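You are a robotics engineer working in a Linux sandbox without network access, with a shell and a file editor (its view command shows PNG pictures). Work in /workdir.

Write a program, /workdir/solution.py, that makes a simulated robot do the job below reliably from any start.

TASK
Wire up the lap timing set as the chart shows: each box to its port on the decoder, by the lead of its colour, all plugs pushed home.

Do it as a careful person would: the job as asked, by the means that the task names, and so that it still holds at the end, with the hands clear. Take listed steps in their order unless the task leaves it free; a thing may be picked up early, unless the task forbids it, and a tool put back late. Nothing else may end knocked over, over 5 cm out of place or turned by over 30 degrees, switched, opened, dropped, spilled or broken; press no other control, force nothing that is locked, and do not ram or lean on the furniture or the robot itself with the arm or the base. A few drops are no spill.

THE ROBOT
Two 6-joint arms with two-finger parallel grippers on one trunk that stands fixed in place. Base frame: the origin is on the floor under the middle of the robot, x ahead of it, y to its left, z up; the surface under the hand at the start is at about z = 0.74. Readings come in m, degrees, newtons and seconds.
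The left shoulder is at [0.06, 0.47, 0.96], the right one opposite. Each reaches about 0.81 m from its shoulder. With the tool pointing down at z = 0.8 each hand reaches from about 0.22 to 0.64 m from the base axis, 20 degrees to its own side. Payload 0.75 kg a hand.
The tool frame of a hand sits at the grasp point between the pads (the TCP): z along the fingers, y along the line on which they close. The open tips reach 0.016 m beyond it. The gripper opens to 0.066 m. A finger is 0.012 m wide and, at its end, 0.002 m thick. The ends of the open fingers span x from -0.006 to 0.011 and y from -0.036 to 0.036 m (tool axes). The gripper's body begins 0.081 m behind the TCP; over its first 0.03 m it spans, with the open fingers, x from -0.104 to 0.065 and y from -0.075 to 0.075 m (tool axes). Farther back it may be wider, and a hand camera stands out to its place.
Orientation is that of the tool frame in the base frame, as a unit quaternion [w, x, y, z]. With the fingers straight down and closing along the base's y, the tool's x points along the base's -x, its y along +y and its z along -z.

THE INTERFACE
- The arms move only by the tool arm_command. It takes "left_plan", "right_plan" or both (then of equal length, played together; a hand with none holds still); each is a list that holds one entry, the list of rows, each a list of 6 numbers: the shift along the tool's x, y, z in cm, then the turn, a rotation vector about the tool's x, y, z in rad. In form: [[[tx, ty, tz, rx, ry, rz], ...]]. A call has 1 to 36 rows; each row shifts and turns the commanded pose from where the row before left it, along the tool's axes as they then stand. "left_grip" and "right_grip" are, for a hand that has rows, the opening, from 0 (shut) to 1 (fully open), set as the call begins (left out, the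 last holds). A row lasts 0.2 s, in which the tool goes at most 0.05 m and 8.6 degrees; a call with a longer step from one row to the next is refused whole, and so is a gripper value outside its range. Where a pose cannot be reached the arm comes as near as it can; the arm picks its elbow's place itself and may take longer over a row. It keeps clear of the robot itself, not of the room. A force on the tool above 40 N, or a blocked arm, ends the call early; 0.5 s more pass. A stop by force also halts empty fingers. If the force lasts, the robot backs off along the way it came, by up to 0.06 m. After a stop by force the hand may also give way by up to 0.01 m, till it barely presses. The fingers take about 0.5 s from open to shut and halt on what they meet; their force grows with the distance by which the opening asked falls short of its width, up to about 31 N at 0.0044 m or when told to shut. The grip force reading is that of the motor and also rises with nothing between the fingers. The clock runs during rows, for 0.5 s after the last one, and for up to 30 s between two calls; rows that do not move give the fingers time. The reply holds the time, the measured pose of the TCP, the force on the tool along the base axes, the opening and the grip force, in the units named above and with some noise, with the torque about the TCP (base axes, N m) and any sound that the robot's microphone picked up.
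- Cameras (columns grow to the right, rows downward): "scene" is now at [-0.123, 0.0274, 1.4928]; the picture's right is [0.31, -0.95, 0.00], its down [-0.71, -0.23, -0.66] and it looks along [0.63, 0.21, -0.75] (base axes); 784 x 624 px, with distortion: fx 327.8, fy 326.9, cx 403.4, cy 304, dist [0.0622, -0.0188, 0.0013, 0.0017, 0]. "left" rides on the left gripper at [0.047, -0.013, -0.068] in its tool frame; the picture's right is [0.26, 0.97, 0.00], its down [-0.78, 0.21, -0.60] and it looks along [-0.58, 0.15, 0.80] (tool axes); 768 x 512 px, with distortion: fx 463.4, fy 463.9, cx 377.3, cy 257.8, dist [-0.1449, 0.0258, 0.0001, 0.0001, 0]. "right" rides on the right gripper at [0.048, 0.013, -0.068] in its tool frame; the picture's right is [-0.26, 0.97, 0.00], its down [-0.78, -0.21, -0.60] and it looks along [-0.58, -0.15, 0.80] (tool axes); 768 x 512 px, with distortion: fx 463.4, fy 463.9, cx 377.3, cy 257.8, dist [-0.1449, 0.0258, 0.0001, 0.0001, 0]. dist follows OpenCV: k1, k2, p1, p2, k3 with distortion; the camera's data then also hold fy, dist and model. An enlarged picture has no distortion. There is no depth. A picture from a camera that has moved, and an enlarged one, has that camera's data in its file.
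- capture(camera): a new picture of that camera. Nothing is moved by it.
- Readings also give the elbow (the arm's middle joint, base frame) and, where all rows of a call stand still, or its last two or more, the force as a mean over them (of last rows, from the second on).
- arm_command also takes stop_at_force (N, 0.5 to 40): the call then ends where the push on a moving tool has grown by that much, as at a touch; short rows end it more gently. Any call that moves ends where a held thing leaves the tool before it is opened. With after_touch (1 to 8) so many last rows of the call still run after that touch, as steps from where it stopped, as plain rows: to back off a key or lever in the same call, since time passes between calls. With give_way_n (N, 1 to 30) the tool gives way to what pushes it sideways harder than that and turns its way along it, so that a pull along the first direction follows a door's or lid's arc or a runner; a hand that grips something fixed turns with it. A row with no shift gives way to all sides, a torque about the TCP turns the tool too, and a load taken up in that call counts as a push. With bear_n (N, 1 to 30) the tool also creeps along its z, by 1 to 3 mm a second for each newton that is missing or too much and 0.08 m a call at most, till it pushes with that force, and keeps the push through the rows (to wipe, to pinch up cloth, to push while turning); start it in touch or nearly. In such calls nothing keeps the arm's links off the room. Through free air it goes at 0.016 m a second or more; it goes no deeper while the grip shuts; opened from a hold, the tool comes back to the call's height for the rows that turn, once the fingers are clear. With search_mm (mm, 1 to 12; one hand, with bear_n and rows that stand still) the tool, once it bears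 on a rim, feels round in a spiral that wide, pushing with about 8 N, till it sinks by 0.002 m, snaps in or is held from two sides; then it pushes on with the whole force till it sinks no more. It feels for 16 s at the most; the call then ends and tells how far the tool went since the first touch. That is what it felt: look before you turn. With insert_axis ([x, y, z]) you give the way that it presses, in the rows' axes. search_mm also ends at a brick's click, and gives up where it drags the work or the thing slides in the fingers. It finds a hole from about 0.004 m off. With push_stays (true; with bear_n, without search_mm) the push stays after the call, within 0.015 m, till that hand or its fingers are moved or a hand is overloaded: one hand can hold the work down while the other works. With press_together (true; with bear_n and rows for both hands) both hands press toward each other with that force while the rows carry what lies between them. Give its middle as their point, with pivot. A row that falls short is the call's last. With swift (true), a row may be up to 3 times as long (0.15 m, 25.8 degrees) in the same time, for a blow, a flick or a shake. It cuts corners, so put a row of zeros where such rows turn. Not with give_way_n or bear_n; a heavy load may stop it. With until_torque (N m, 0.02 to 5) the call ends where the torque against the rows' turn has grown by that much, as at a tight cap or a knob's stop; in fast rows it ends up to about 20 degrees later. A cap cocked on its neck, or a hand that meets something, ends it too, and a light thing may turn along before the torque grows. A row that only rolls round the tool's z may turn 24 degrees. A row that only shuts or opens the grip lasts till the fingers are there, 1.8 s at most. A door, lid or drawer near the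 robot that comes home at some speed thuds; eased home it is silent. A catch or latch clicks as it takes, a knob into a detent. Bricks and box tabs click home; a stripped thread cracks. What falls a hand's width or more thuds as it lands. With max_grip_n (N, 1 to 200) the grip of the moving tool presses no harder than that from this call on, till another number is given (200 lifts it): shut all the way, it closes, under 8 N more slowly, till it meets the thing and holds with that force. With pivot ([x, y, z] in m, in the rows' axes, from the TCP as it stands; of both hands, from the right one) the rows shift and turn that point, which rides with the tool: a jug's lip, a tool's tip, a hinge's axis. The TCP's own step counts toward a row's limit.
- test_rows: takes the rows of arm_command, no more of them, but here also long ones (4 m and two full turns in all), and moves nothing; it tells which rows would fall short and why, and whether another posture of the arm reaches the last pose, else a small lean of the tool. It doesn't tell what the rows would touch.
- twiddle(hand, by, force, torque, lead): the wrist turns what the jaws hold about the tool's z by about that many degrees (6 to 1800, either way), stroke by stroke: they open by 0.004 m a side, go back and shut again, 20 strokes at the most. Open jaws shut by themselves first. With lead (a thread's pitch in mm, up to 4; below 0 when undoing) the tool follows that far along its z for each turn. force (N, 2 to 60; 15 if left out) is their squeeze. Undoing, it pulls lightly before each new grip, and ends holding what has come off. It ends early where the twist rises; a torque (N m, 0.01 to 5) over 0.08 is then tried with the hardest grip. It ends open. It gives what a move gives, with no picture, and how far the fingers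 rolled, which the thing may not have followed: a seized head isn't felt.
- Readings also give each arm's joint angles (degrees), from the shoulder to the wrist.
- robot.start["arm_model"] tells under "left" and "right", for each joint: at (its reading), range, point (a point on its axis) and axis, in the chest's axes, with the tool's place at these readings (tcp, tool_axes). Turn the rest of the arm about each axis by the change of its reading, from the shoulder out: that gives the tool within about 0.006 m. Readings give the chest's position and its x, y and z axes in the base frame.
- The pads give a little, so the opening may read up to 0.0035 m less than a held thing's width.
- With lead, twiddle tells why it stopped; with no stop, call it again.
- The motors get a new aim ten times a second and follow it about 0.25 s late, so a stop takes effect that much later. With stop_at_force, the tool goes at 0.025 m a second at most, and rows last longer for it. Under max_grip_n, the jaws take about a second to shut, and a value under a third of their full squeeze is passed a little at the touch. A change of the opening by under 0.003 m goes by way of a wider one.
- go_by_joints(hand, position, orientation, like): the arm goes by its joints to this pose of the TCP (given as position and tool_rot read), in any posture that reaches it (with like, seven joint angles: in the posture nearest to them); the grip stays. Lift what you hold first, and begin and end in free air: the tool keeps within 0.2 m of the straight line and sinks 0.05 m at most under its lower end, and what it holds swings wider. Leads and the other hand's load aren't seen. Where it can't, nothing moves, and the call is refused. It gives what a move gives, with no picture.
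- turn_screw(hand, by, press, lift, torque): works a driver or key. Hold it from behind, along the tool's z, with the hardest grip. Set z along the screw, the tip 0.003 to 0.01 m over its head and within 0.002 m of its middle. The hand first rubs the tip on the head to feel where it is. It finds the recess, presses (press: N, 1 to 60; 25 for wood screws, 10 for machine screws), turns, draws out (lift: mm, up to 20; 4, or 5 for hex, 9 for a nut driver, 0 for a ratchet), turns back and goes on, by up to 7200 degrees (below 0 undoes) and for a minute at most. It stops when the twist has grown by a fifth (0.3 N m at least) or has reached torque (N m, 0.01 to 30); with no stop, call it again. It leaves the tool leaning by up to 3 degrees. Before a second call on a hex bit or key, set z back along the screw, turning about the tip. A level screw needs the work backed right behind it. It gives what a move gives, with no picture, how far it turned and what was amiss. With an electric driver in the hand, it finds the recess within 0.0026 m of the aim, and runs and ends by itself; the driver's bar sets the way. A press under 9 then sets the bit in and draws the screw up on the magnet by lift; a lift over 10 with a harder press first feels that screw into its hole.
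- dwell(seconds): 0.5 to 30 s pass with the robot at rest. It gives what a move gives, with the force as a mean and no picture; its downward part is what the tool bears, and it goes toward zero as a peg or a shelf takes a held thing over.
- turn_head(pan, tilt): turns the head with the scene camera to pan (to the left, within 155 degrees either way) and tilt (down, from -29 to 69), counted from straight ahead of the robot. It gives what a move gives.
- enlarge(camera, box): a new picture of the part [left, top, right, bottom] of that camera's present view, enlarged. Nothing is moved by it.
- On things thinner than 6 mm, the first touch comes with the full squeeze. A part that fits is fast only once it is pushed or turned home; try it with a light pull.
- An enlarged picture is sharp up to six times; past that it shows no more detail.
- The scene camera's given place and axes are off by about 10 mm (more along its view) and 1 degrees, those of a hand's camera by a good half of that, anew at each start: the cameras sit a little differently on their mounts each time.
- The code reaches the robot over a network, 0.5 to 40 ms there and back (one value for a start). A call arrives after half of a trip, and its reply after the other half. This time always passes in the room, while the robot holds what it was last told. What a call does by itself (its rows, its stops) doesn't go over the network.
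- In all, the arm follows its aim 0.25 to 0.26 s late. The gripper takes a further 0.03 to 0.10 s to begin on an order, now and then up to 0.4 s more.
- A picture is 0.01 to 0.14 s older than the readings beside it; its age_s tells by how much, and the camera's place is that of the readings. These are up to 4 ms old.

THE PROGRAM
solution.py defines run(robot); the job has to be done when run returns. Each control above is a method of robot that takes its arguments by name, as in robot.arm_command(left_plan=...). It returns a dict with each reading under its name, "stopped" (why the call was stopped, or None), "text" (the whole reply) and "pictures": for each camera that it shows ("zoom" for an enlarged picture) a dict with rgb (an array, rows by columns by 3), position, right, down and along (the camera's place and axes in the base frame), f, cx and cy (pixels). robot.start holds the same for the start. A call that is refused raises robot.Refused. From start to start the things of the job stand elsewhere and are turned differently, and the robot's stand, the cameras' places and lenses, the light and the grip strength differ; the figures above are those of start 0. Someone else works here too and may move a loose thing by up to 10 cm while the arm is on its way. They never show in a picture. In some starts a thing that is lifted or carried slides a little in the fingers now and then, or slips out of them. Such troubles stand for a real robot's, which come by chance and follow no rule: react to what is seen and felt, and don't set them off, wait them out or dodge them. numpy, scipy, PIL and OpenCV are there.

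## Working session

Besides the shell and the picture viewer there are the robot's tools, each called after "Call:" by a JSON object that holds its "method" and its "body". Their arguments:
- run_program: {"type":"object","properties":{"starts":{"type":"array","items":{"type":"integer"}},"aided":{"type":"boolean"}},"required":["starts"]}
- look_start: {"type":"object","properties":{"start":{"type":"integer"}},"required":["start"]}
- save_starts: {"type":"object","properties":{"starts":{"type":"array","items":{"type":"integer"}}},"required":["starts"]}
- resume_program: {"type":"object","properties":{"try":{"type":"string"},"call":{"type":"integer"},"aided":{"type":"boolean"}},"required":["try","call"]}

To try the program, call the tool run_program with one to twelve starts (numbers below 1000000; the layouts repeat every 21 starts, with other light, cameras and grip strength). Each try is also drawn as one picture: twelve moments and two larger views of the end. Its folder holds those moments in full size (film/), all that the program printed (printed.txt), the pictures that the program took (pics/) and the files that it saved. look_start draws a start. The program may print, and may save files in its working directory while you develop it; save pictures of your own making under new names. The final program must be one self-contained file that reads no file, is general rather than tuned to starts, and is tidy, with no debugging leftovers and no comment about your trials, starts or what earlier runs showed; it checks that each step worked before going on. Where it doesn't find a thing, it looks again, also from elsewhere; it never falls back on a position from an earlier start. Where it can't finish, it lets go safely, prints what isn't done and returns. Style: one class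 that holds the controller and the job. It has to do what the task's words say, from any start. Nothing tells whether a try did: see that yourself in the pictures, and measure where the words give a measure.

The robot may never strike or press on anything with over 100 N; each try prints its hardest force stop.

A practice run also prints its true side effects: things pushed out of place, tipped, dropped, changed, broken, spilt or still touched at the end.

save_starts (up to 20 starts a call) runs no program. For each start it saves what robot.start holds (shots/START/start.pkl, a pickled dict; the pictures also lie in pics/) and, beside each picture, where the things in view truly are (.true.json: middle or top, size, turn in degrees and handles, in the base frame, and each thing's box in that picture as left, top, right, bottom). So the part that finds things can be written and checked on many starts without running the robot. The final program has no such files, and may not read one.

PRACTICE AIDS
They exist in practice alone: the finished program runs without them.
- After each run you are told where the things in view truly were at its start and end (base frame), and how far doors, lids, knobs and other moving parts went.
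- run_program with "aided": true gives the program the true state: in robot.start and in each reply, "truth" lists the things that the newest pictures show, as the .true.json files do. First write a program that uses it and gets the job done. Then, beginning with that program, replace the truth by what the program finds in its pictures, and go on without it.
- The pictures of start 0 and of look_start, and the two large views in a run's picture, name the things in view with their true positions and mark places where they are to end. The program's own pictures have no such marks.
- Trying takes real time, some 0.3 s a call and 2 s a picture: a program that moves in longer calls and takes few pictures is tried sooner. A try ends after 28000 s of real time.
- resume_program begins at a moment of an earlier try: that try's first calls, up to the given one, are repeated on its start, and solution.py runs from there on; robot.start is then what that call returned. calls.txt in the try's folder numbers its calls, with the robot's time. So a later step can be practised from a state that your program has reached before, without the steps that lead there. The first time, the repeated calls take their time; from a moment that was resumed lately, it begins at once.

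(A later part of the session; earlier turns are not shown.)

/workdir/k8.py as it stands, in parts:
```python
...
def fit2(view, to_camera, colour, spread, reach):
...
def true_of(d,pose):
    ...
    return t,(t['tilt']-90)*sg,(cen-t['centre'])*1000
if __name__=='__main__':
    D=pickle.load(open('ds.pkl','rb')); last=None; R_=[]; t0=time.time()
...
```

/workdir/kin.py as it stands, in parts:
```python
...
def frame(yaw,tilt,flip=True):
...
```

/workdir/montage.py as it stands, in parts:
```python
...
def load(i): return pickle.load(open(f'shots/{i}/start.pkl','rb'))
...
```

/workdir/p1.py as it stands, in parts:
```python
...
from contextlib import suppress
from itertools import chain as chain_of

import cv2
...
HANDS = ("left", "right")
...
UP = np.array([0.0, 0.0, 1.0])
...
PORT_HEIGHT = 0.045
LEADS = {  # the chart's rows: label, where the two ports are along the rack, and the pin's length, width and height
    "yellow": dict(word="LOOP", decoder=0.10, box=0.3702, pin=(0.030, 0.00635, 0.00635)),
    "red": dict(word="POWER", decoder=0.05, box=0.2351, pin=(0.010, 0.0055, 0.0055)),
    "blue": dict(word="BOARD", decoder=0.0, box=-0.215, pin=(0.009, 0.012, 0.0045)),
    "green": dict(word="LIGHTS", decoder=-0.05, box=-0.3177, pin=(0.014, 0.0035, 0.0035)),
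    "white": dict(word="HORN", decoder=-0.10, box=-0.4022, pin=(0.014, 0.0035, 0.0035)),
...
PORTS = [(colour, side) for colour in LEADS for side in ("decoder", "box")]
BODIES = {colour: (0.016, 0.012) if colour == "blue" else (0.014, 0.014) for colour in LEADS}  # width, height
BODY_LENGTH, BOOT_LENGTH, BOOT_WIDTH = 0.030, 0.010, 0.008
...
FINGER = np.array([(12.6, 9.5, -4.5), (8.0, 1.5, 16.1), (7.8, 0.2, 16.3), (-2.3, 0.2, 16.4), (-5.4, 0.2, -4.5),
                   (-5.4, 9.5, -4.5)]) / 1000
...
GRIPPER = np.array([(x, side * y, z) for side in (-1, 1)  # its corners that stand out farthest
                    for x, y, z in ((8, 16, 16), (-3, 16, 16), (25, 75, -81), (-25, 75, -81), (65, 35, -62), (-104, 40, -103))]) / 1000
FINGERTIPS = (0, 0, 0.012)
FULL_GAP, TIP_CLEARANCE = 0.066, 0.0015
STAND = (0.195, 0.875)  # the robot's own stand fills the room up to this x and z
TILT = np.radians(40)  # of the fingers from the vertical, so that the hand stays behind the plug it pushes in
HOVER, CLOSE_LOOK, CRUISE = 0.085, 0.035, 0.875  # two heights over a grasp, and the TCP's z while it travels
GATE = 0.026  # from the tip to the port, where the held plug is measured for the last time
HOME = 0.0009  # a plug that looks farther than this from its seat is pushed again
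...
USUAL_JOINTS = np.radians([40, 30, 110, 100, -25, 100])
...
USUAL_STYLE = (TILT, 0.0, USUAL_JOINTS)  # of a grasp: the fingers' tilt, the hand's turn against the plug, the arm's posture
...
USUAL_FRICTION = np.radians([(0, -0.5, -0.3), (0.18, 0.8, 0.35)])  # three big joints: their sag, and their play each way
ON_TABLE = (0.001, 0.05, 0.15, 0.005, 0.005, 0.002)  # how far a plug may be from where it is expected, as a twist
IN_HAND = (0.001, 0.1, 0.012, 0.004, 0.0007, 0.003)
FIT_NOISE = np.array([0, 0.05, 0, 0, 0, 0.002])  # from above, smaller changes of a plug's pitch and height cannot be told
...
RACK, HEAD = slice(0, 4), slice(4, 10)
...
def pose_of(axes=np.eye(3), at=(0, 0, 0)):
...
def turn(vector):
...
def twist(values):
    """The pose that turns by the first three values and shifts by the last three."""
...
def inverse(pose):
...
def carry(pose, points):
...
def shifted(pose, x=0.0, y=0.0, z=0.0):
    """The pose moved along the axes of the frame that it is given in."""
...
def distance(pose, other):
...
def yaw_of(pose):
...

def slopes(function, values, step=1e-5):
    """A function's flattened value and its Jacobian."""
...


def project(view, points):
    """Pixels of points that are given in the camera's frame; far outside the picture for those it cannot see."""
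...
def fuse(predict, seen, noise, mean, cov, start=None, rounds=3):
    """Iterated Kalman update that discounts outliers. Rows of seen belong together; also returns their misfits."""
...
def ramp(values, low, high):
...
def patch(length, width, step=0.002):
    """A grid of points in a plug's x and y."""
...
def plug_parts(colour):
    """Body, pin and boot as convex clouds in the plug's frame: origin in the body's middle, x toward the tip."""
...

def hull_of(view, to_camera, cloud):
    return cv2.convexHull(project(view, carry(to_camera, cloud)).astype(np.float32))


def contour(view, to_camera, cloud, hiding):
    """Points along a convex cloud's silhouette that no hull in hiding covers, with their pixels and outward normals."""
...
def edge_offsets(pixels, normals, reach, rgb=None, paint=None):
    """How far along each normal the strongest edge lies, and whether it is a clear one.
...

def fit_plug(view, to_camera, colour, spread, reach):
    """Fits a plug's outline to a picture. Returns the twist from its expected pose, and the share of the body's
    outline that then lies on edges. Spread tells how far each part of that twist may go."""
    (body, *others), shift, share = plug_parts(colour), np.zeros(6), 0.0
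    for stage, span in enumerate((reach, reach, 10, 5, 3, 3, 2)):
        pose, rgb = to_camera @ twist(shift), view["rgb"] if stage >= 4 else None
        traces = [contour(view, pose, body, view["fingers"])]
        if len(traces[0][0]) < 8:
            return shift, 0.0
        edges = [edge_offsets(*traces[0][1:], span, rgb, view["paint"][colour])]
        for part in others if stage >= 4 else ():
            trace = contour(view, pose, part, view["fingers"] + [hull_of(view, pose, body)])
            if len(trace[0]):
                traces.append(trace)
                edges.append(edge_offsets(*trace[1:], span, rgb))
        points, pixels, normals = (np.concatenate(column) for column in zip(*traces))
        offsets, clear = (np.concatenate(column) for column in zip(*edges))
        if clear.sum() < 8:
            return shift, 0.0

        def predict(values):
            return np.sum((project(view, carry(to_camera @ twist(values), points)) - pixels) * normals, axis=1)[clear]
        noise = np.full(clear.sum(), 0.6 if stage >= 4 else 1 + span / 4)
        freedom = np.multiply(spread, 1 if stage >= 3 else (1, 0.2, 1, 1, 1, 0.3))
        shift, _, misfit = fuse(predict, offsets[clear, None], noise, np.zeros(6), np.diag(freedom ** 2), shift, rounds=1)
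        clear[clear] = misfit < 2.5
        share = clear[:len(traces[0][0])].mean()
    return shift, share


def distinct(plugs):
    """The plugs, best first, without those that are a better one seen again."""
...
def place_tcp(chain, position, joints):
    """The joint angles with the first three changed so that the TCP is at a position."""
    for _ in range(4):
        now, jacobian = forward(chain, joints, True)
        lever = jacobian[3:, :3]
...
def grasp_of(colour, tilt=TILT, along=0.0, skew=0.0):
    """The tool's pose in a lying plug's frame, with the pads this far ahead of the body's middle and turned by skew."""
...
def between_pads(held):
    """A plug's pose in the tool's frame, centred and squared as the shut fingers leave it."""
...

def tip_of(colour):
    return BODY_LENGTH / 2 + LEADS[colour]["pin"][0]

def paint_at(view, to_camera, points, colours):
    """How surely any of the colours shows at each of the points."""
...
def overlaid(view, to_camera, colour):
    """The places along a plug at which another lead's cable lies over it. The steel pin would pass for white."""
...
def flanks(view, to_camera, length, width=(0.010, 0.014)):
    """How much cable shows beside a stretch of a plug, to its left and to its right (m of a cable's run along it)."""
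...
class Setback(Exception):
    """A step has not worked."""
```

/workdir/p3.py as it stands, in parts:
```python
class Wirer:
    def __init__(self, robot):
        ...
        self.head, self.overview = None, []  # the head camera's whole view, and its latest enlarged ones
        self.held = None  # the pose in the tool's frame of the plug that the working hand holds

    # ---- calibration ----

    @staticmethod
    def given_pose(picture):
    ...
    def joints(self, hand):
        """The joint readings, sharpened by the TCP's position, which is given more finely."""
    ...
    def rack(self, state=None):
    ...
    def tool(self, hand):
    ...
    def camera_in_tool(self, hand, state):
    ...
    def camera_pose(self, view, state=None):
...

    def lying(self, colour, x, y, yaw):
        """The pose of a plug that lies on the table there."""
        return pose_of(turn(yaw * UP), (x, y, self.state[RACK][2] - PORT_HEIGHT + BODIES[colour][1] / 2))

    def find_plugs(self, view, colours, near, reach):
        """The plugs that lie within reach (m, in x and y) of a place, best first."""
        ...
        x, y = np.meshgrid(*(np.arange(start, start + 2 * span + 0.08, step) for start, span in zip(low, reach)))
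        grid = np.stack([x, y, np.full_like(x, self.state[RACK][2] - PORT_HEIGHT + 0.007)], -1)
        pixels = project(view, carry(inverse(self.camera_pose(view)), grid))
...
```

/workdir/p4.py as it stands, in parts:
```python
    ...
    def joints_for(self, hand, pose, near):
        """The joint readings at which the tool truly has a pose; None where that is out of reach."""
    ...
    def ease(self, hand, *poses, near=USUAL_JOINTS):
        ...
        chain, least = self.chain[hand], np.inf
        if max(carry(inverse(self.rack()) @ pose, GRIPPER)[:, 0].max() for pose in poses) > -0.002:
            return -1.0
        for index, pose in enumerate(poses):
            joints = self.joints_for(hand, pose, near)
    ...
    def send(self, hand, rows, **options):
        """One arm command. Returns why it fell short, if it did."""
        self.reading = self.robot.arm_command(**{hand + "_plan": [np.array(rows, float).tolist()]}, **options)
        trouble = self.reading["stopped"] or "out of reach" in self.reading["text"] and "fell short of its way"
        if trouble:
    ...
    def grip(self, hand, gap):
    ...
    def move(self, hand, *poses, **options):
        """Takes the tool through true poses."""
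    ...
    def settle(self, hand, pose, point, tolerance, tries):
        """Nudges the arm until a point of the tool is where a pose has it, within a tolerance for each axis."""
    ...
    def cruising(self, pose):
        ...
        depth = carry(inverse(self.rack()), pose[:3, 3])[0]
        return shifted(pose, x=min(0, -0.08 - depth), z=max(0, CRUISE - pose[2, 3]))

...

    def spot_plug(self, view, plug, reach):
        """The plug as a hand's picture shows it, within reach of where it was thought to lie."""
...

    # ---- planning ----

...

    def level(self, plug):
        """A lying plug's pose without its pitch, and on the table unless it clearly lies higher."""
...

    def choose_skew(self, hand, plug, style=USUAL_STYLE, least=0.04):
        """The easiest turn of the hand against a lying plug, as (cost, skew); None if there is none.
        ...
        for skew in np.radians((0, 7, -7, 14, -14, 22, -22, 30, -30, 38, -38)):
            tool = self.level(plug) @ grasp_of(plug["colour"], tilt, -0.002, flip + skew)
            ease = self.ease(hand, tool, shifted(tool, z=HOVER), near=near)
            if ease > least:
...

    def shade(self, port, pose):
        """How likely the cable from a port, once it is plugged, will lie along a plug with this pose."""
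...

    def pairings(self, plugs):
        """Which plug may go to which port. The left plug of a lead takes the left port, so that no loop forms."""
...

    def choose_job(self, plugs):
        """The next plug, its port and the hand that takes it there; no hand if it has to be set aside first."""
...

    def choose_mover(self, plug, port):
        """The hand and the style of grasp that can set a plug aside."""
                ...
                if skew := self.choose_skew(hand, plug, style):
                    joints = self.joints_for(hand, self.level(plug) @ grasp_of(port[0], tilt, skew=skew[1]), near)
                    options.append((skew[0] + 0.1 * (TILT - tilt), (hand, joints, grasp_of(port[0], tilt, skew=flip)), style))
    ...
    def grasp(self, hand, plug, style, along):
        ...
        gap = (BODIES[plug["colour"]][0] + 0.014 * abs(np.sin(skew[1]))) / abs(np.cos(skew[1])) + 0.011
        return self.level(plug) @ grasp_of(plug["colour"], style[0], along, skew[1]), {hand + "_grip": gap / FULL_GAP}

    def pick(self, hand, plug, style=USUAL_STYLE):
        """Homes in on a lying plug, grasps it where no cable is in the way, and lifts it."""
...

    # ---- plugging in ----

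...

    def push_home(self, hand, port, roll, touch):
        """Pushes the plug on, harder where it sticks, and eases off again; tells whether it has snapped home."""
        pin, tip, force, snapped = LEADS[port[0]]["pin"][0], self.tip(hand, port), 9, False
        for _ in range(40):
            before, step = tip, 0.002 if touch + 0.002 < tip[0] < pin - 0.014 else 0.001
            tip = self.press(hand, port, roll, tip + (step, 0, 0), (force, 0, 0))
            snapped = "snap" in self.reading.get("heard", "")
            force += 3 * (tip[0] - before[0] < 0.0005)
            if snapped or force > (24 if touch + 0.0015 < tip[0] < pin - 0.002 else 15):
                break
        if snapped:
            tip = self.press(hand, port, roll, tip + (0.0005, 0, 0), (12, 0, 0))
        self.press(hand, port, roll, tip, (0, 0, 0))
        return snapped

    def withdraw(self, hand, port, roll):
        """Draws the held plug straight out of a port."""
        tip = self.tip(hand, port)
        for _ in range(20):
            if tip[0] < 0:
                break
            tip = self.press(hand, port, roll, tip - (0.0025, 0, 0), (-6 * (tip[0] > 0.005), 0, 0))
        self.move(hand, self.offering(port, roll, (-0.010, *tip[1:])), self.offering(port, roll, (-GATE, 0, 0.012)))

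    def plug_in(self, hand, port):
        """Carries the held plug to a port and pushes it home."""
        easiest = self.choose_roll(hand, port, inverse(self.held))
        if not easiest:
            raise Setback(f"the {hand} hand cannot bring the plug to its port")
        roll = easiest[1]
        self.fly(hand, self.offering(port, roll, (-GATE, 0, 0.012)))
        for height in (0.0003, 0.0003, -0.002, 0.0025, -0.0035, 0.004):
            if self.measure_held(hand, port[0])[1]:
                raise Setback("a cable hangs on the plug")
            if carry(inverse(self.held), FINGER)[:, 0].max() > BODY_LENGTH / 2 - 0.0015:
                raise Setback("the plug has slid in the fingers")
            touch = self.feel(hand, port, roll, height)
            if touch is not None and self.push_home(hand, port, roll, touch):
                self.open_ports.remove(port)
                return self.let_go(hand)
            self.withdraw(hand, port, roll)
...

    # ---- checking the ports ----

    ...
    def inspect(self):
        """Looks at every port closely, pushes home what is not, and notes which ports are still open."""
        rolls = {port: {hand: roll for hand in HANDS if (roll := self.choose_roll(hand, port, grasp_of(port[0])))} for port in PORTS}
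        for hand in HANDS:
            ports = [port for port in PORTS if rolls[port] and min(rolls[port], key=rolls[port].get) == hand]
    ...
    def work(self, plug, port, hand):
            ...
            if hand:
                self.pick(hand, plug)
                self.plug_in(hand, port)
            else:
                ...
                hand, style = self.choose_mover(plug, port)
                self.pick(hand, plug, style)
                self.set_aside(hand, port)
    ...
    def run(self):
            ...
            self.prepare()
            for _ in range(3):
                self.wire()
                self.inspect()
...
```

View /workdir/view/a.png

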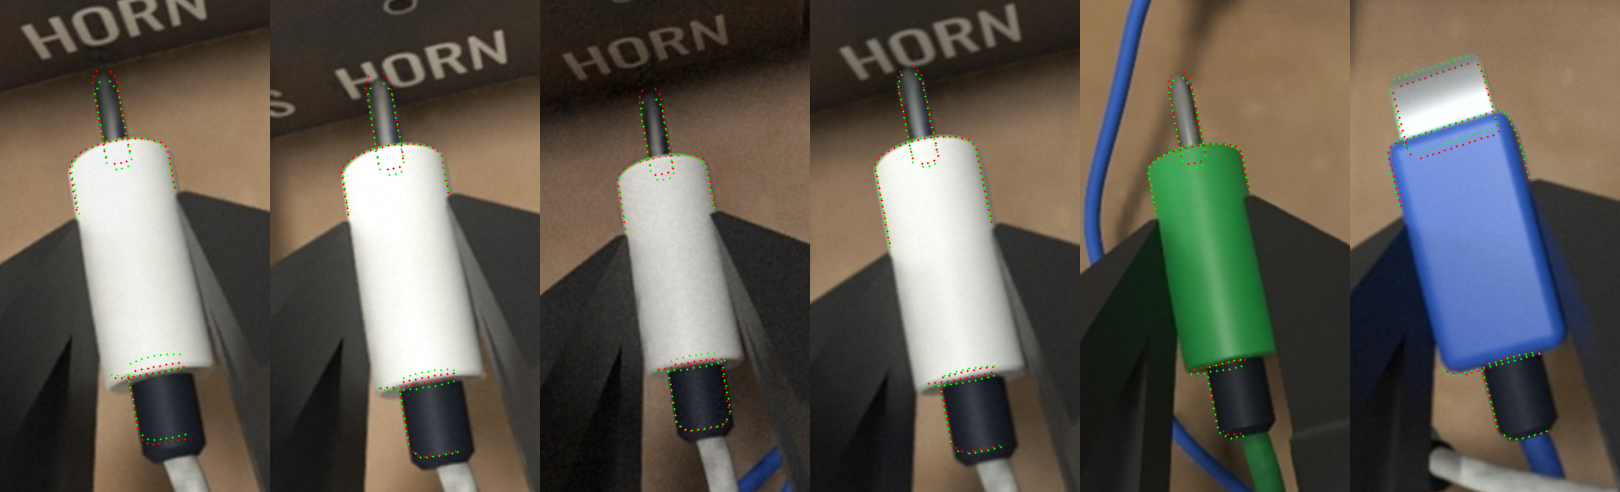

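```bash
cd /workdir && cat > k15.py <<'E'
from k8 import *
from multiprocessing import Pool
D=[d for d in pickle.load(open('ds.pkl','rb')) if d['kind']=='hand' and d['truth']]
def job(name):
    w,V=replay(name); out=[]
    for d in D:
        if d['name']!=name: continue
        v=V(d['n']); hand=v['camera']; held=w.held; tool=w.tool(hand); tc=inverse(w.camera_in_tool(hand,w.state)); c=d['colour']; F=v['fingers']
        t,tp,e=true_of(d,tool@held); p0=np.degrees(np.arcsin((tool@held)[2,0]))
        if abs(tp)>40: continue
        pad=carry(inverse(held),(0.002,0,0.010)); res=[]
        near=1 if hand=='right' else 0
        for fingers in (F,[F[near]],[]):
            v['fingers']=fingers; r=[]
            for p in (0,-8,8):
                h=held@pose_of(at=pad)@twist((0,-np.radians(tp-p0+p),0,0,0,0))@pose_of(at=-pad)
                s,q=fit2(v,tc@h,c,(0.001,0.1,0.02,0.004,0.0007,0.003),25); P=tool@h@twist(s)
                tt=true_of(d,P); tip=carry(P,(tip_of(c),0,0)); ttip=t['centre'][2]+(tip_of(c)+.025)/2*np.sin(np.radians(tp))
                r.append((np.degrees(np.arcsin(P[2,0]))-tp,q[2],(tip[2]-ttip)*1000))
            res.append(r)
        out.append((name,d['n'],c,tp,np.array(res),hand))
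    return out
if __name__=='__main__':
    with Pool(2) as p: R_=sum(p.map(job,sorted({d['name'] for d in D})),[])
    pickle.dump(R_,open('k15.pkl','wb'))
    for c in 'yrbgw':
        A=np.array([r[4] for r in R_ if r[2][0]==c])
        for k,nm in enumerate(('both','near','none')):
            print(c,nm,len(A),'pitch',*[np.round(np.percentile(A[:,k,j,0],[10,50,90]),1) for j in range(3)],'q',np.round(np.percentile(A[:,k,0,1],[5,50]),2),'tipz',np.round(np.percentile(A[:,k,0,2],[10,50,90]),1))
E
time python3 k15.py
```

```text
y both 46 pitch [-1.1 -0.4  2.3] [-1.9 -0.2  3.5] [-1.1 -0.5  1.1] q [0.58 0.75] tipz [-2.1 -0.8  2.4]
y near 46 pitch [-1.2 -0.2  2.9] [-1.5 -0.3  2.8] [-1.1 -0.2  3.6] q [0.45 0.72] tipz [-2.1 -0.6  2.3]
y none 46 pitch [-1.2 -0.2  2.3] [-4.1 -0.4  3.4] [-1.2 -0.1  3.9] q [0.49 0.65] tipz [-2.3 -0.7  2.5]
r both 44 pitch [-3.3 -1.   1.4] [-5.8 -3.   0.3] [-3.1 -0.8  2.2] q [0.54 0.72] tipz [-2.5 -1.4  1.1]
r near 44 pitch [-3.  -0.7  1.5] [-4.4 -2.3  1.6] [-2.4 -0.1  6.4] q [0.28 0.58] tipz [-2.4 -0.9  1.3]
r none 44 pitch [-3.2 -1.   0.3] [-5.1 -2.7  1. ] [-3.  -0.4  2.2] q [0.35 0.58] tipz [-3.5 -1.1  1.2]
b both 58 pitch [-2.8  0.5  3.8] [-9.  -0.2  2.3] [-1.   1.1  4.4] q [0.29 0.62] tipz [-4.9 -2.   0.6]
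b near 58 pitch [-2.3  0.9  3.3] [-8.5 -0.3  2.4] [-1.3  1.3  6.5] q [0.29 0.6 ] tipz [-5.1 -2.2  0.7]
b none 58 pitch [-3.8  1.4  6.8] [-7.1  0.1  2.9] [-1.   1.7 10.5] q [0.25 0.53] tipz [-5.7 -2.6  1.4]
g both 55 pitch [-0.1  1.6  3.7] [-2.3  1.8  3.6] [-0.1  1.8  4. ] q [0.6  0.73] tipz [-1.5 -0.2  1. ]
g near 55 pitch [-0.2  1.2  3.6] [-2.5  1.4  3.5] [0.  1.5 6.2] q [0.34 0.7 ] tipz [-1.7 -0.3  1.2]
g none 55 pitch [-0.   1.7  3.8] [-1.   1.6  3.4] [-0.2  1.3  3.6] q [0.46 0.59] tipz [-1.9 -0.5  1.2]
w both 54 pitch [-1.7  0.9  3.9] [-6.2  0.1  2.7] [-0.4  1.2  6.5] q [0.4  0.61] tipz [-4.  -0.9  1.7]
w near 54 pitch [-2.1  0.9  4.1] [-6.4  0.4  3.3] [-1.4  1.1  9.3] q [0.33 0.59] tipz [-4.7 -1.4  0.7]
w none 54 pitch [-6.4 -0.2  3.3] [-8.6 -0.8  2.5] [-3.1  0.6  4.9] q [0.28 0.51] tipz [-6.1 -2.9  0.6]
real	0m41.760s
user	1m8.324s
sys	0m0.773s
```

```bash
cd /workdir
python3 - <<'E'
s=open('p1.py').read()
s=s.replace("from itertools import chain as chain_of\n","from itertools import chain as chain_of, permutations\n")
s=s.replace('''HOVER, CLOSE_LOOK, CRUISE = 0.085, 0.035, 0.875  # two heights over a grasp, and the TCP's z while it travels
''','''HOVER, CLOSE_LOOK = 0.085, 0.035  # two heights over a grasp
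CRUISE, CREEP = 0.875, 0.80  # the TCP's z while it travels: freely, and with another cable caught on the plug
PADS = (0.002, 0, 0.010)  # the point of the tool about which a held plug may swing
SLACK = 0.34  # a lead's other plug is dragged along once the two are farther apart than this
''')
s=s.replace('''ON_TABLE = (0.001, 0.05, 0.15, 0.005, 0.005, 0.002)''','''ON_TABLE = (0.06, 0.1, 0.15, 0.005, 0.005, 0.003)''')
a=s.index('def fit_plug('); b=s.index('def distinct(')
s=s[:a]+'''def fit_plug(view, to_camera, colour, spread, reach):
    """Fits a plug's outline to a picture. Returns the twist from its expected pose, and how well (0 to 1) the outline
    then lies on edges. Spread tells how far each part of that twist may go."""
    (body, *others), shift = plug_parts(colour), np.zeros(6)
    for stage, span in enumerate((reach, reach, 10, 6, 5, 3, 2)):
        pose, rgb = to_camera @ twist(shift), view["rgb"] if stage >= 4 else None
        traces = [contour(view, pose, body, view["fingers"])]
        if len(traces[0][0]) < 8:
            return shift, 0.0
        edges = [edge_offsets(*traces[0][1:], span, rgb, view["paint"][colour])]
        for part in others if stage >= 4 else ():
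            trace = contour(view, pose, part, view["fingers"] + [hull_of(view, pose, body)])
            if len(trace[0]):
                traces.append(trace)
                edges.append(edge_offsets(*trace[1:], span, rgb))
        points, pixels, normals = (np.concatenate(column) for column in zip(*traces))
        offsets, clear = (np.concatenate(column) for column in zip(*edges))
        if clear.sum() < 8:
            return shift, 0.0

        def predict(values):
            return np.sum((project(view, carry(to_camera @ twist(values), points)) - pixels) * normals, axis=1)[clear]
        noise = np.full(clear.sum(), 0.6 if stage >= 4 else 1 + span / 4)
        freedom = np.multiply(spread, 1 if stage >= 3 else (0.2, 0.2, 1, 1, 1, 0.3))
        shift, _, misfit = fuse(predict, offsets[clear, None], noise, np.zeros(6), np.diag(freedom ** 2), shift, rounds=1)
    return shift, np.sum(1 / (1 + (misfit / 1.5) ** 2)) / len(clear)


'''+s[b:]
s=s.replace('''def slopes(''','''def pitch_of(pose):
    return np.arcsin(pose[2, 0])


def slopes(''')
s=s.replace('''def tip_of(colour):''','''def swung(held, angle):
    """A plug's pose in the tool's frame after it has swung between the pads."""
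    return pose_of(turn((0, angle, 0)), PADS) @ shifted(held, *np.negative(PADS))


def tilt_of(held):
    """How far the fingers are tilted when the plug that they hold is level."""
    return np.arctan(held[2, 0] / held[0, 0])


def tip_of(colour):''')
s=s.replace('''def paint_at(''','''def drape(colour):
    """The course of a lead's cable once both ends are home, as a polygon in the rack's x and y (mm)."""
    right, left = sorted(LEADS[colour][side] for side in ("decoder", "box"))
    angles = np.linspace(0, np.pi, 41)
    x = -0.04 - (0.19 - 0.31 * (left - right)) * np.sin(angles).clip(0) ** 0.74
    y = (left + right) / 2 + (left - right) / 2 * np.sign(np.cos(angles)) * np.abs(np.cos(angles)) ** 0.74
    return 1000 * np.vstack([(0.2, left), np.c_[x, y], (0.2, right)]).astype(np.float32)


def paint_at(''')
open('p1.py','w').write(s)

s=open('p3.py').read()
s=s.replace('''        self.held = None  # the pose in the tool's frame of the plug that the working hand holds
''','''        self.held = None  # the pose in the tool's frame of the plug that the working hand holds
        self.caught = False  # whether another cable lies on that plug
        self.heard = ""
        self.order, self.pairs = [], []  # the leads as they are to follow each other, and which loose plug goes to which port
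''')
s=s.replace('''    def lying(self, colour, x, y, yaw):
        """The pose of a plug that lies on the table there."""
        return pose_of(turn(yaw * UP), (x, y, self.state[RACK][2] - PORT_HEIGHT + BODIES[colour][1] / 2))
''','''    def table(self):
        return self.state[RACK][2] - PORT_HEIGHT

    def lying(self, colour, x, y, yaw, pitch=0.0, roll=0.0):
        """The pose of a plug that touches the table there."""
        axes = Rotation.from_euler("ZYX", (yaw, -pitch, roll)).as_matrix()
        return pose_of(axes, (x, y, self.table() - (CLOUDS[colour] @ axes[2]).min()))
''')
s=s.replace("np.full_like(x, self.state[RACK][2] - PORT_HEIGHT + 0.007)","np.full_like(x, self.table() + 0.007)")
open('p3.py','w').write(s)
s=open('p1.py').read()
s=s.replace('''def hull_of(''','''CLOUDS = {colour: np.vstack(plug_parts(colour)) for colour in LEADS}


def hull_of(''')
open('p1.py','w').write(s)

s=open('p4.py').read()
def rep(a,b,new):
    global s
    i=s.index(a); j=s.index(b,i); s=s[:i]+new+s[j:]
rep('        if max(carry(inverse(self.rack()) @ pose, GRIPPER)','        for index, pose in enumerate(poses)','''        corners = np.array([carry(inverse(self.rack()) @ pose, GRIPPER) for pose in poses])
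        if corners[..., 0].max() > -0.002 or corners[:, GRIPPER[:, 2] < 0, 2].min() < 0.012 - PORT_HEIGHT:
            return -1.0
''')
s=s.replace('''        trouble = self.reading["stopped"] or''','''        self.heard += self.reading.get("heard", "")
        trouble = self.reading["stopped"] or''')
s=s.replace('''        return shifted(pose, x=min(0, -0.08 - depth), z=max(0, CRUISE - pose[2, 3]))''','''        return shifted(pose, x=min(0, -0.105 - depth), z=max(0, (CREEP if self.caught else CRUISE) - pose[2, 3]))''')
rep('    def spot_plug(','    # ---- planning','''    def fit_lying(self, view, plug):
        """The pose that best explains a lying plug's outline, and how well it does. Its cable may hold it askew."""
        colour, camera, fits = plug["colour"], self.camera_pose(view), []
        eye, place = camera[:3, 3], plug["pose"][:3, 3]
        for roll in np.radians((0, 25, -25, 90, 55, -55) if colour == "blue" else (0,)):
            for pitch in np.radians((0, -14, 14, -28)):
                pose = self.lying(colour, *place[:2], yaw_of(plug["pose"]), pitch, roll)
                pose[:3, 3] = place + (eye - place) * (pose[2, 3] - place[2]) / (eye[2] - place[2])
                shift, quality = fit_plug(view, inverse(camera) @ pose, colour, ON_TABLE, 14)
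                fits.append((quality - 0.15 * abs(pitch) - 0.04 * (roll != 0), pose @ twist(shift)))
            quality, pose = max(fits, key=lambda fit: fit[0])
            if quality > 0.5:
                break
        return (pose, quality) if quality > 0.3 else (plug["pose"], 0.0)

    def spot_plug(self, view, plug, reach):
        """The plug as a hand's picture shows it, within reach of where it was thought to lie."""
        options = []
        for found in self.find_plugs(view, [plug["colour"]], plug["pose"][:3, 3], (reach, reach))[:3]:
            pose, quality = self.fit_lying(view, found)
            if quality or found["score"] > 0.9:
                merit = found["score"] + quality - 6 * distance(pose, plug["pose"]) + 0.2 * pose[:3, 0] @ plug["pose"][:3, 0]
                options.append((merit, dict(plug, pose=pose)))
        if not options:
            raise Setback("the plug is not where it was seen")
        return max(options, key=lambda option: option[0])[1]

    def measure_held(self, hand, colour):
        """Takes a picture of the held plug and updates its pose in the hand. Tells whether the plug was made out,
        and at which places along it a cable lies over it."""
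        self.check_held(hand, colour)
        view = self.look(hand)
        to_camera, fits = inverse(self.camera_in_tool(hand, self.state)), []
        for swing, reach in ((0, 20), (0, 50), (0.26, 25), (-0.26, 25), (0.52, 25), (-0.52, 25)):
            held = swung(self.held, swing)
            shift, quality = fit_plug(view, to_camera @ held, colour, IN_HAND, reach)
            shift = shift if swing else shift - shift.clip(-FIT_NOISE, FIT_NOISE)
            fits.append((quality - (0.12 if colour == "blue" else 0.06) * (swing != 0), held @ twist(shift)))
        quality, held = max(fits, key=lambda fit: fit[0])
        if quality > 0.33:
            self.held = held
        places = overlaid(view, to_camera @ self.held, colour)
        self.caught = len(places) > 1
        return quality > 0.33, places

    def check_held(self, hand, colour):
        if self.reading[hand + "_finger_gap"] < BODIES[colour][1] - 0.005:
            self.held = None
            raise Setback("the plug has slipped out of the fingers")

    def check_sitting(self, recognised):
        """Makes sure that the plug is held as it must be to go into a port."""
        if self.caught:
            raise Setback("a cable hangs on the plug")
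        if not recognised or abs(tilt_of(self.held) - TILT) > 0.28:
            raise Setback("the plug does not sit well in the fingers")
        if carry(inverse(self.held), FINGER)[:, 0].max() > BODY_LENGTH / 2 - 0.0015:
            raise Setback("the plug has slid in the fingers")

''')
rep('    def level(','    def choose_skew(','''    def settled(self, plug, steepest=0.6):
        """A lying plug's pose without what cannot be told from above: a roll, a slight pitch, a slight gap to the table."""
        pose, pitch = plug["pose"], pitch_of(plug["pose"])
        pitch = np.clip(pitch * ramp(abs(pitch), 0.05, 0.1), -0.6, steepest)
        lying = self.lying(plug["colour"], *pose[:2, 3], yaw_of(pose), pitch)
        return shifted(lying, z=max(0, pose[2, 3] - lying[2, 3] - 0.001))

    def choose_roll(self, hand, port, grasp):
        """The easiest roll of the hand about a plug that goes into a port, as (cost, roll); None if there is none.
        A stretched arm feels its own friction as a great force, which leaves it little to push with."""
        options = []
        for roll in np.radians((0,) if port[0] == "blue" else (0, 10, -10, 20, -20, 30, -30)):
            home = self.seat(port, roll) @ grasp
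            ease = self.ease(hand, home, self.seat(port, roll, LEADS[port[0]]["pin"][0] + GATE) @ grasp)
            if ease > 0.05:
                stretch = 1 / np.sin(self.joints_for(hand, home, USUAL_JOINTS)[2] / 2)
                options.append((0.2 * abs(roll) + max(0, 0.2 - ease) + 0.8 * max(0, stretch - 1.5), roll))
                if options[-1][0] <= 0.2 * abs(roll):
                    break
        return min(options, default=None)

    def takers(self, port):
        """The hands that serve a port well, each with its cost and its roll."""
        rolls = {hand: roll for hand in HANDS if (roll := self.choose_roll(hand, port, grasp_of(port[0])))}
        return {hand: roll for hand, roll in rolls.items() if roll[0] < min(rolls.values())[0] + 0.4}

    def hold(self, plug, tilt, skew, along=-0.002):
        """The tool's pose on a lying plug. It follows the plug's pitch as far as the table allows."""
        return self.settled(plug, 0.05) @ grasp_of(plug["colour"], tilt, along, skew)

''')
s=s.replace('''            tool = self.level(plug) @ grasp_of(plug["colour"], tilt, -0.002, flip + skew)
''','''            tool = self.hold(plug, tilt, flip + skew)
''')
rep('    def shade(','    def pairings(','''    def partner(self, port):
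        """The pose of the loose plug at the other end of a port's lead, if there is one."""
        return next((plug["pose"] for plug, other in self.pairs if other[0] == port[0] and other != port), None)

    def hazard(self, colour, pose, port):
        """How surely (0 to 1) the finished cable of one colour will be in the way of a plug of another, which lies
        at this pose and goes to this port: it lies over the plug, or it parts the two plugs so that the leads will clasp."""
        course, to_rack, partner = drape(colour), inverse(self.rack()), self.partner(port)

        def inside(plug, along=0.0):
            return cv2.pointPolygonTest(course, tuple(1000 * carry(to_rack @ plug, (along, 0, 0))[:2]), True) / 1000
        if partner is not None and inside(pose) * inside(partner) < 0 and inside(pose) * inside(self.seat(port)) < 0:
            return 1.0
        return ramp(-min(abs(inside(pose, along)) for along in (-0.012, 0.008, tip_of(port[0]))), -0.034, -0.018)

    def drag(self, plug, port):
        """How far a plug's partner is dragged when the plug goes to its port first; worse if it must pass the partner,
        which puts a loop into the cable."""
        partner, seat = self.partner(port), self.seat(port)
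        if partner is None:
            return 0.0
        passing = (partner - plug["pose"])[1, 3] * (seat - partner)[1, 3] > 0
        return distance(seat, partner) - SLACK + 0.3 * passing

''')
rep('    def choose_job(','    def choose_mover(','''    def choose_order(self):
        """The order of the leads in which finished cables are least in the way. A lead that is begun comes first."""
        colours = [colour for colour in LEADS if any(port[0] == colour for _, port in self.pairs)]
        hazards = [(port[0], {colour: self.hazard(colour, plug["pose"], port) for colour in colours}) for plug, port in self.pairs]
        drags = {colour: min(self.drag(plug, port) for plug, port in self.pairs if port[0] == colour) for colour in colours}
        haste = {colour: 20 * any(port not in self.open_ports for port in PORTS if port[0] == colour)
                 + 3 * (drags[colour] > 0.04) + 0.1 * (colour == "blue") for colour in colours}

        def cost(order):
            covered = sum(max((by[earlier] for earlier in order[:order.index(colour)]), default=0) for colour, by in hazards)
            return covered + sum(haste[colour] * place for place, colour in enumerate(order))
        return min(permutations(colours), key=cost)

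    def choose_job(self, plugs):
        """The next plug, its port and the hand that takes it there; no hand if it has to be set aside first."""
        self.pairs = self.pairings(plugs)
        if not self.pairs:
            return None
        self.order = self.choose_order()
        colour = self.order[0]
        in_the_way = [(self.hazard(colour, plug["pose"], port) - 0.1 * self.setbacks[port], plug, port)
                      for plug, port in self.pairs if port[0] != colour and self.setbacks[port] < 3]
        hazard, plug, port = max(in_the_way, key=lambda entry: entry[0], default=(0, None, None))
        if hazard > 0.5:
            return plug, port, None
        plug, port = min((pair for pair in self.pairs if pair[1][0] == colour),
                         key=lambda pair: self.drag(*pair) + 0.1 * self.setbacks[pair[1]])
        hands = [(roll[0] + skew[0], hand) for hand, roll in self.takers(port).items() if (skew := self.choose_skew(hand, plug))]
        return plug, port, min(hands)[1] if hands else None

    def clutter(self, pose, colour):
        """How much of the other leads the head has seen around a place on the table."""
        view = min(self.overview, key=lambda view: abs(view["middle"][1] - pose[1, 3]))
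        points = np.insert(patch((-0.035, tip_of(colour) + 0.005), (-0.024, 0.024)), 2, 0, axis=1)
        return paint_at(view, inverse(self.camera_pose(view)) @ pose, points, set(LEADS) - {colour}).mean()

    def choose_spot(self, pose, port, holds):
        """Where to lay the plug that has this pose, and by which of the holds: each is a hand, its joint angles and its
        pose in the plug's frame. The spot is clear, and if it can be, one from which the plug may go to its port."""
        colour, yaw, partner = port[0], yaw_of(pose), self.partner(port)
        earlier = [other for other in LEADS if other not in self.order[self.order.index(colour):]]
        other_end = next(self.seat(other) for other in PORTS if other[0] == colour and other != port)
        spots = [self.lying(colour, self.state[RACK][0] - back, pose[1, 3] + aside, turned)
                 for back in (0.06, 0.08, 0.10, 0.125, 0.155) for aside in np.arange(-0.36, 0.37, 0.015)
                 for turned in (-0.5, 0.0, 0.5) + ((yaw / 2, yaw) if abs(yaw) > 1.2 else ())]

        def cost(spot):
            way, mate = np.linalg.norm((spot - pose)[:2, 3]), other_end if partner is None else partner
            apart = (spot - mate)[1, 3] * np.sign((self.seat(port) - other_end)[1, 3])
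            return (max(way, 0.17 - 2.5 * way) + 0.3 * distance(spot, self.seat(port)) + 3 * self.clutter(spot, colour)
                    + 0.5 * max((self.hazard(other, spot, port) for other in earlier), default=0)
                    + 0.4 * ramp(-apart, -0.045, -0.025) + 3 * max(0, apart - SLACK + 0.04)
                    + 0.08 * abs(yaw_of(spot)) + 0.05 * abs(yaw_of(spot) - yaw))
        spots.sort(key=cost)
        takers = self.takers(port)

        def takeable(spot):
            tools = [shifted(spot @ grasp_of(colour, skew=skew), -0.008, aside) for skew in (-0.1, 0.1) for aside in (-0.012, 0.012)]
            return any(all(self.ease(taker, tool) > 0.05 for tool in tools) for taker in takers)
        for spot in chain_of(filter(takeable, spots), spots):
            for hold in holds:
                hand, near, grasp = hold
                if self.ease(hand, shifted(spot @ grasp, z=0.03), spot @ grasp, near=near) > 0.04:
                    return spot, hold
        raise Setback("there is no place to lay the plug")

''')
s=s.replace('''self.joints_for(hand, self.level(plug) @ grasp_of(port[0], tilt, skew=skew[1]), near)''','''self.joints_for(hand, self.hold(plug, tilt, skew[1]), near)''')
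s=s.replace('''        return self.level(plug) @ grasp_of(plug["colour"], style[0], along, skew[1]), {hand + "_grip": gap / FULL_GAP}''','''        return self.hold(plug, style[0], skew[1], along), {hand + "_grip": gap / FULL_GAP}''')
rep('    def pick(','    # ---- plugging in','''    def pick(self, hand, plug, port, style=USUAL_STYLE):
        """Homes in on a lying plug, grasps it where no cable is in the way, and lifts it. Tells whether it was made out there."""
        colour = plug["colour"]
        tool, opening = self.grasp(hand, plug, style, -0.002)
        self.fly(hand, shifted(tool, z=HOVER), style[2], **opening)
        plug = self.spot_plug(self.look(hand), plug, 0.025)
        tool, opening = self.grasp(hand, plug, style, -0.002)
        self.move(hand, shifted(tool, z=CLOSE_LOOK), **opening)
        view = self.look(hand)
        plug = self.spot_plug(view, plug, 0.015)
        to_camera = inverse(self.camera_pose(view)) @ self.settled(plug)
        along = min((-0.002, -0.005, 0.001, -0.008),
                    key=lambda along: round(flanks(view, to_camera, (along - 0.012, along + 0.006)).sum() / 0.003))
        tool, opening = self.grasp(hand, plug, style, along)
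        self.move(hand, shifted(tool, z=0.014), **opening)
        self.settle(hand, shifted(tool, z=0.014), FINGERTIPS, (0.002, 0.002, 0.005), 2)
        width = self.shut_on(hand, tool)
        if min(abs(width - side) for side in BODIES[colour]) > 0.0016:
            self.send(hand, np.zeros((2, 6)), **opening)
            width = self.shut_on(hand, shifted(tool, z=0.0035))
        self.held = between_pads(inverse(self.tool(hand)) @ self.settled(plug))
        self.check_held(hand, colour)
        if width < BODIES[colour][0] - 0.0025 and colour == "blue":
            self.topple(hand, port)
            raise Setback("the plug lay on its edge")
        self.lift(hand, colour, overlaid(view, to_camera, colour), CLOSE_LOOK)
        recognised, places = self.measure_held(hand, colour)
        if self.caught and self.lift(hand, colour, places, 0.0):
            recognised, _ = self.measure_held(hand, colour)
        if abs(self.reading[hand + "_finger_gap"] + PAD_GIVE - BODIES[colour][0]) > 0.0016:
            raise Setback("the fingers do not shut on the plug alone")
        return recognised

    def shut_on(self, hand, tool):
        """Shuts the fingers at a pose; returns the width of what they hold."""
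        self.move(hand, tool)
        self.settle(hand, tool, FINGERTIPS, (0.003, 0.003, 0.0015), 3)
        return self.grip(hand, 0.0) + PAD_GIVE

    def lift(self, hand, colour, places, height):
        """Lifts the held plug. If a cable lies across it ahead of the fingers, at these places, it is first drawn out
        from under that; tells whether it was. A cable that runs between the fingers would only be torn along."""
        tool, pads = shifted(self.tool(hand), z=0.004), carry(inverse(self.held), PADS)[0]
        way, across = [tool], len(places) > 1 and places.min() > pads + 0.002
        if across:
            back = (tool @ self.held)[:3, 0] * (-1, -1, 0) * (tip_of(colour) - places.min() + 0.02)
            way += [shifted(tool, *share * back) for share in (1.0, 0.7, 0.4)
                    if self.ease(hand, shifted(tool, *share * back), near=self.joints(hand)) > 0][:1]
        self.move(hand, *way, shifted(way[-1], z=height))
        return across

    def topple(self, hand, port):
        """Rolls a flat plug that is held by its edges past its tipping point, this way or that, and lets it sink flat."""
        plug, grasp = shifted(self.tool(hand) @ self.held, z=0.035), inverse(self.held)
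        tools = [plug @ pose_of(turn((roll * (-1) ** self.setbacks[port], 0, 0))) @ grasp for roll in (0.9, -0.9, 0.75, -0.75)]
        self.move(hand, plug @ grasp, *[tool for tool in tools if self.ease(hand, tool, near=self.joints(hand)) > -0.1][:1])
        self.let_go(hand)

    def set_aside(self, hand, port):
        """Lays the held plug on a clear spot, drawing it forward so that its cable trails behind."""
        self.check_held(hand, port[0])
        near, tilt = self.joints(hand), tilt_of(self.held)
        excess = tilt - np.clip(tilt, 0, TILT)
        grasp = inverse(swung(self.held, excess))
        spot, _ = self.choose_spot(self.tool(hand) @ self.held, port, [(hand, near, grasp)])
        tool = shifted(spot @ grasp, z=0.001 + 0.02 * abs(excess))
        behind = shifted(tool, *spot[:3, 0] * -0.03 + 0.03 * UP)
        self.fly(hand, behind if self.ease(hand, behind, tool, near=near) > 0 else shifted(tool, z=0.03), near)
        self.move(hand, shifted(tool, z=0.008))
        self.settle(hand, tool, FINGERTIPS, (0.004, 0.004, 0.002), 2)
        self.let_go(hand)

    def let_go(self, hand):
        """Opens the fingers and draws them back along themselves."""
        self.held, self.caught = None, False
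        self.grip(hand, 0.027)
        tool = self.tool(hand)
        self.move(hand, shifted(tool, *-0.03 * tool[:3, 2] + 0.01 * UP))

''')
rep('    def push_home(','    # ---- checking the ports','''    def push_home(self, hand, port, roll, touch):
        """Pushes the plug on, harder where it sticks, and eases off again; tells whether it has snapped home."""
        pin, start, force, self.heard = LEADS[port[0]]["pin"][0], self.tip(hand, port), 9, ""
        tip = start
        for _ in range(40):
            before, step = tip, 0.002 if touch + 0.002 < tip[0] < pin - 0.014 else 0.001
            tip = self.press(hand, port, roll, tip + (step, 0, 0), (force, 0, 0))
            force += 3 * (tip[0] - before[0] < 0.0005)
            skidded = tip[0] < touch + 0.003 and np.linalg.norm((tip - start)[1:]) > 0.003
            if "snap" in self.heard or skidded or force > (27 if touch + 0.0025 < tip[0] < pin - 0.001 else 15):
                break
        if "snap" in self.heard:
            tip = self.press(hand, port, roll, tip + (0.0005, 0, 0), (12, 0, 0))
        self.press(hand, port, roll, tip, (0, 0, 0))
        return "snap" in self.heard

    def withdraw(self, hand, port, roll):
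        """Draws the held plug straight out of a port; tells whether it came. One that holds fast has latched."""
        tip, stuck = self.tip(hand, port), 0
        while tip[0] > 0.0045:
            before, tip = tip, self.press(hand, port, roll, tip - (0.002, 0, 0), (-6, 0, 0))
            stuck += before[0] - tip[0] < 0.0005
            if stuck > 3:
                self.press(hand, port, roll, tip, (0, 0, 0))
                return False
        self.move(hand, self.offering(port, roll, (-0.010, *tip[1:])), self.offering(port, roll, (-GATE, 0, 0.012)))
        return True

    def plug_in(self, hand, port):
        """Carries the held plug to a port and pushes it home."""
        easiest = self.choose_roll(hand, port, inverse(self.held))
        if not easiest:
            raise Setback(f"the {hand} hand cannot bring the plug to its port")
        roll = easiest[1]
        self.fly(hand, self.offering(port, roll, (-GATE, 0, 0.012)))
        for height in (0.0003, 0.0003, -0.002, 0.0025, -0.0035, 0.004):
            self.check_sitting(self.measure_held(hand, port[0])[0])
            if self.ease(hand, self.offering(port, roll, (LEADS[port[0]]["pin"][0], 0, 0)), near=self.joints(hand)) < 0:
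                raise Setback("the plug has swung in the fingers")
            touch = self.feel(hand, port, roll, height)
            if touch is not None and self.push_home(hand, port, roll, touch) or not self.withdraw(hand, port, roll):
                self.open_ports.remove(port)
                return self.let_go(hand)
        raise Setback("the plug does not go into its port")

''')
s=s.replace('''        rolls = {port: {hand: roll for hand in HANDS if (roll := self.choose_roll(hand, port, grasp_of(port[0])))} for port in PORTS}
''','''        rolls = {port: self.takers(port) for port in PORTS}
''')
s=s.replace('''                self.pick(hand, plug)
                self.plug_in(hand, port)''','''                self.check_sitting(self.pick(hand, plug, port))
                self.plug_in(hand, port)''')
s=s.replace("self.pick(hand, plug, style)","self.pick(hand, plug, port, style)")
s=s.replace("for _ in range(3):\n                self.wire()","for _ in range(4):\n                self.wire()")
open('p4.py','w').write(s)
s=open('p1.py').read()
s=s.replace("FULL_GAP, TIP_CLEARANCE = 0.066, 0.0015","FULL_GAP, PAD_GIVE, TIP_CLEARANCE = 0.066, 0.0013, 0.0015")
open('p1.py','w').write(s)
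E
grep -n "level(" p4.py; cat t3.py | head -30
```

```text
import pickle,glob,time,numpy as np
exec(open('p1.py').read()+open('p3.py').read()+open('p4.py').read())
from montage import load
np.set_printoptions(precision=3,suppress=True,linewidth=200)
class R: pass
def new(s):
    r=R(); r.start=load(s); return Wirer(r)
def V(w,d,n):
    f=glob.glob(f'runs/{d}/{n:02d}_*.pkl')[0]; r=pickle.load(open(f,'rb')); w.reading=r['state']; cam=f.split('/')[-1][3:-4].split('_')[0]
    return w.make_view(cam,list(r['pictures'].values())[0])
if __name__=='__main__':
    for s in range(12):
        w=new(s); t=time.time(); print(s,[w.register(V(w,f'009_start{s}',n)) for n in(2,1,3)],w.state[:3],np.degrees(w.state[3]).round(1),np.degrees(w.state[4:7]),w.state[7:10],round(time.time()-t,1))
    w=new(0); [w.register(V(w,'009_start0',n)) for n in(2,1,3)]
    for h,ns in(('left',range(18,30)),('right',range(44,56))):
        t=time.time(); print([w.register(V(w,'006_start0',n)) for n in ns],time.time()-t)
        print(np.degrees(w.state[OFFSETS[h]]),np.degrees(w.state[MOUNT[h]][:3]),w.mount[h][:3,:3]@w.state[MOUNT[h]][3:]*1000,w.state[FOOT[h]]*1000,w.state[RACK])
```

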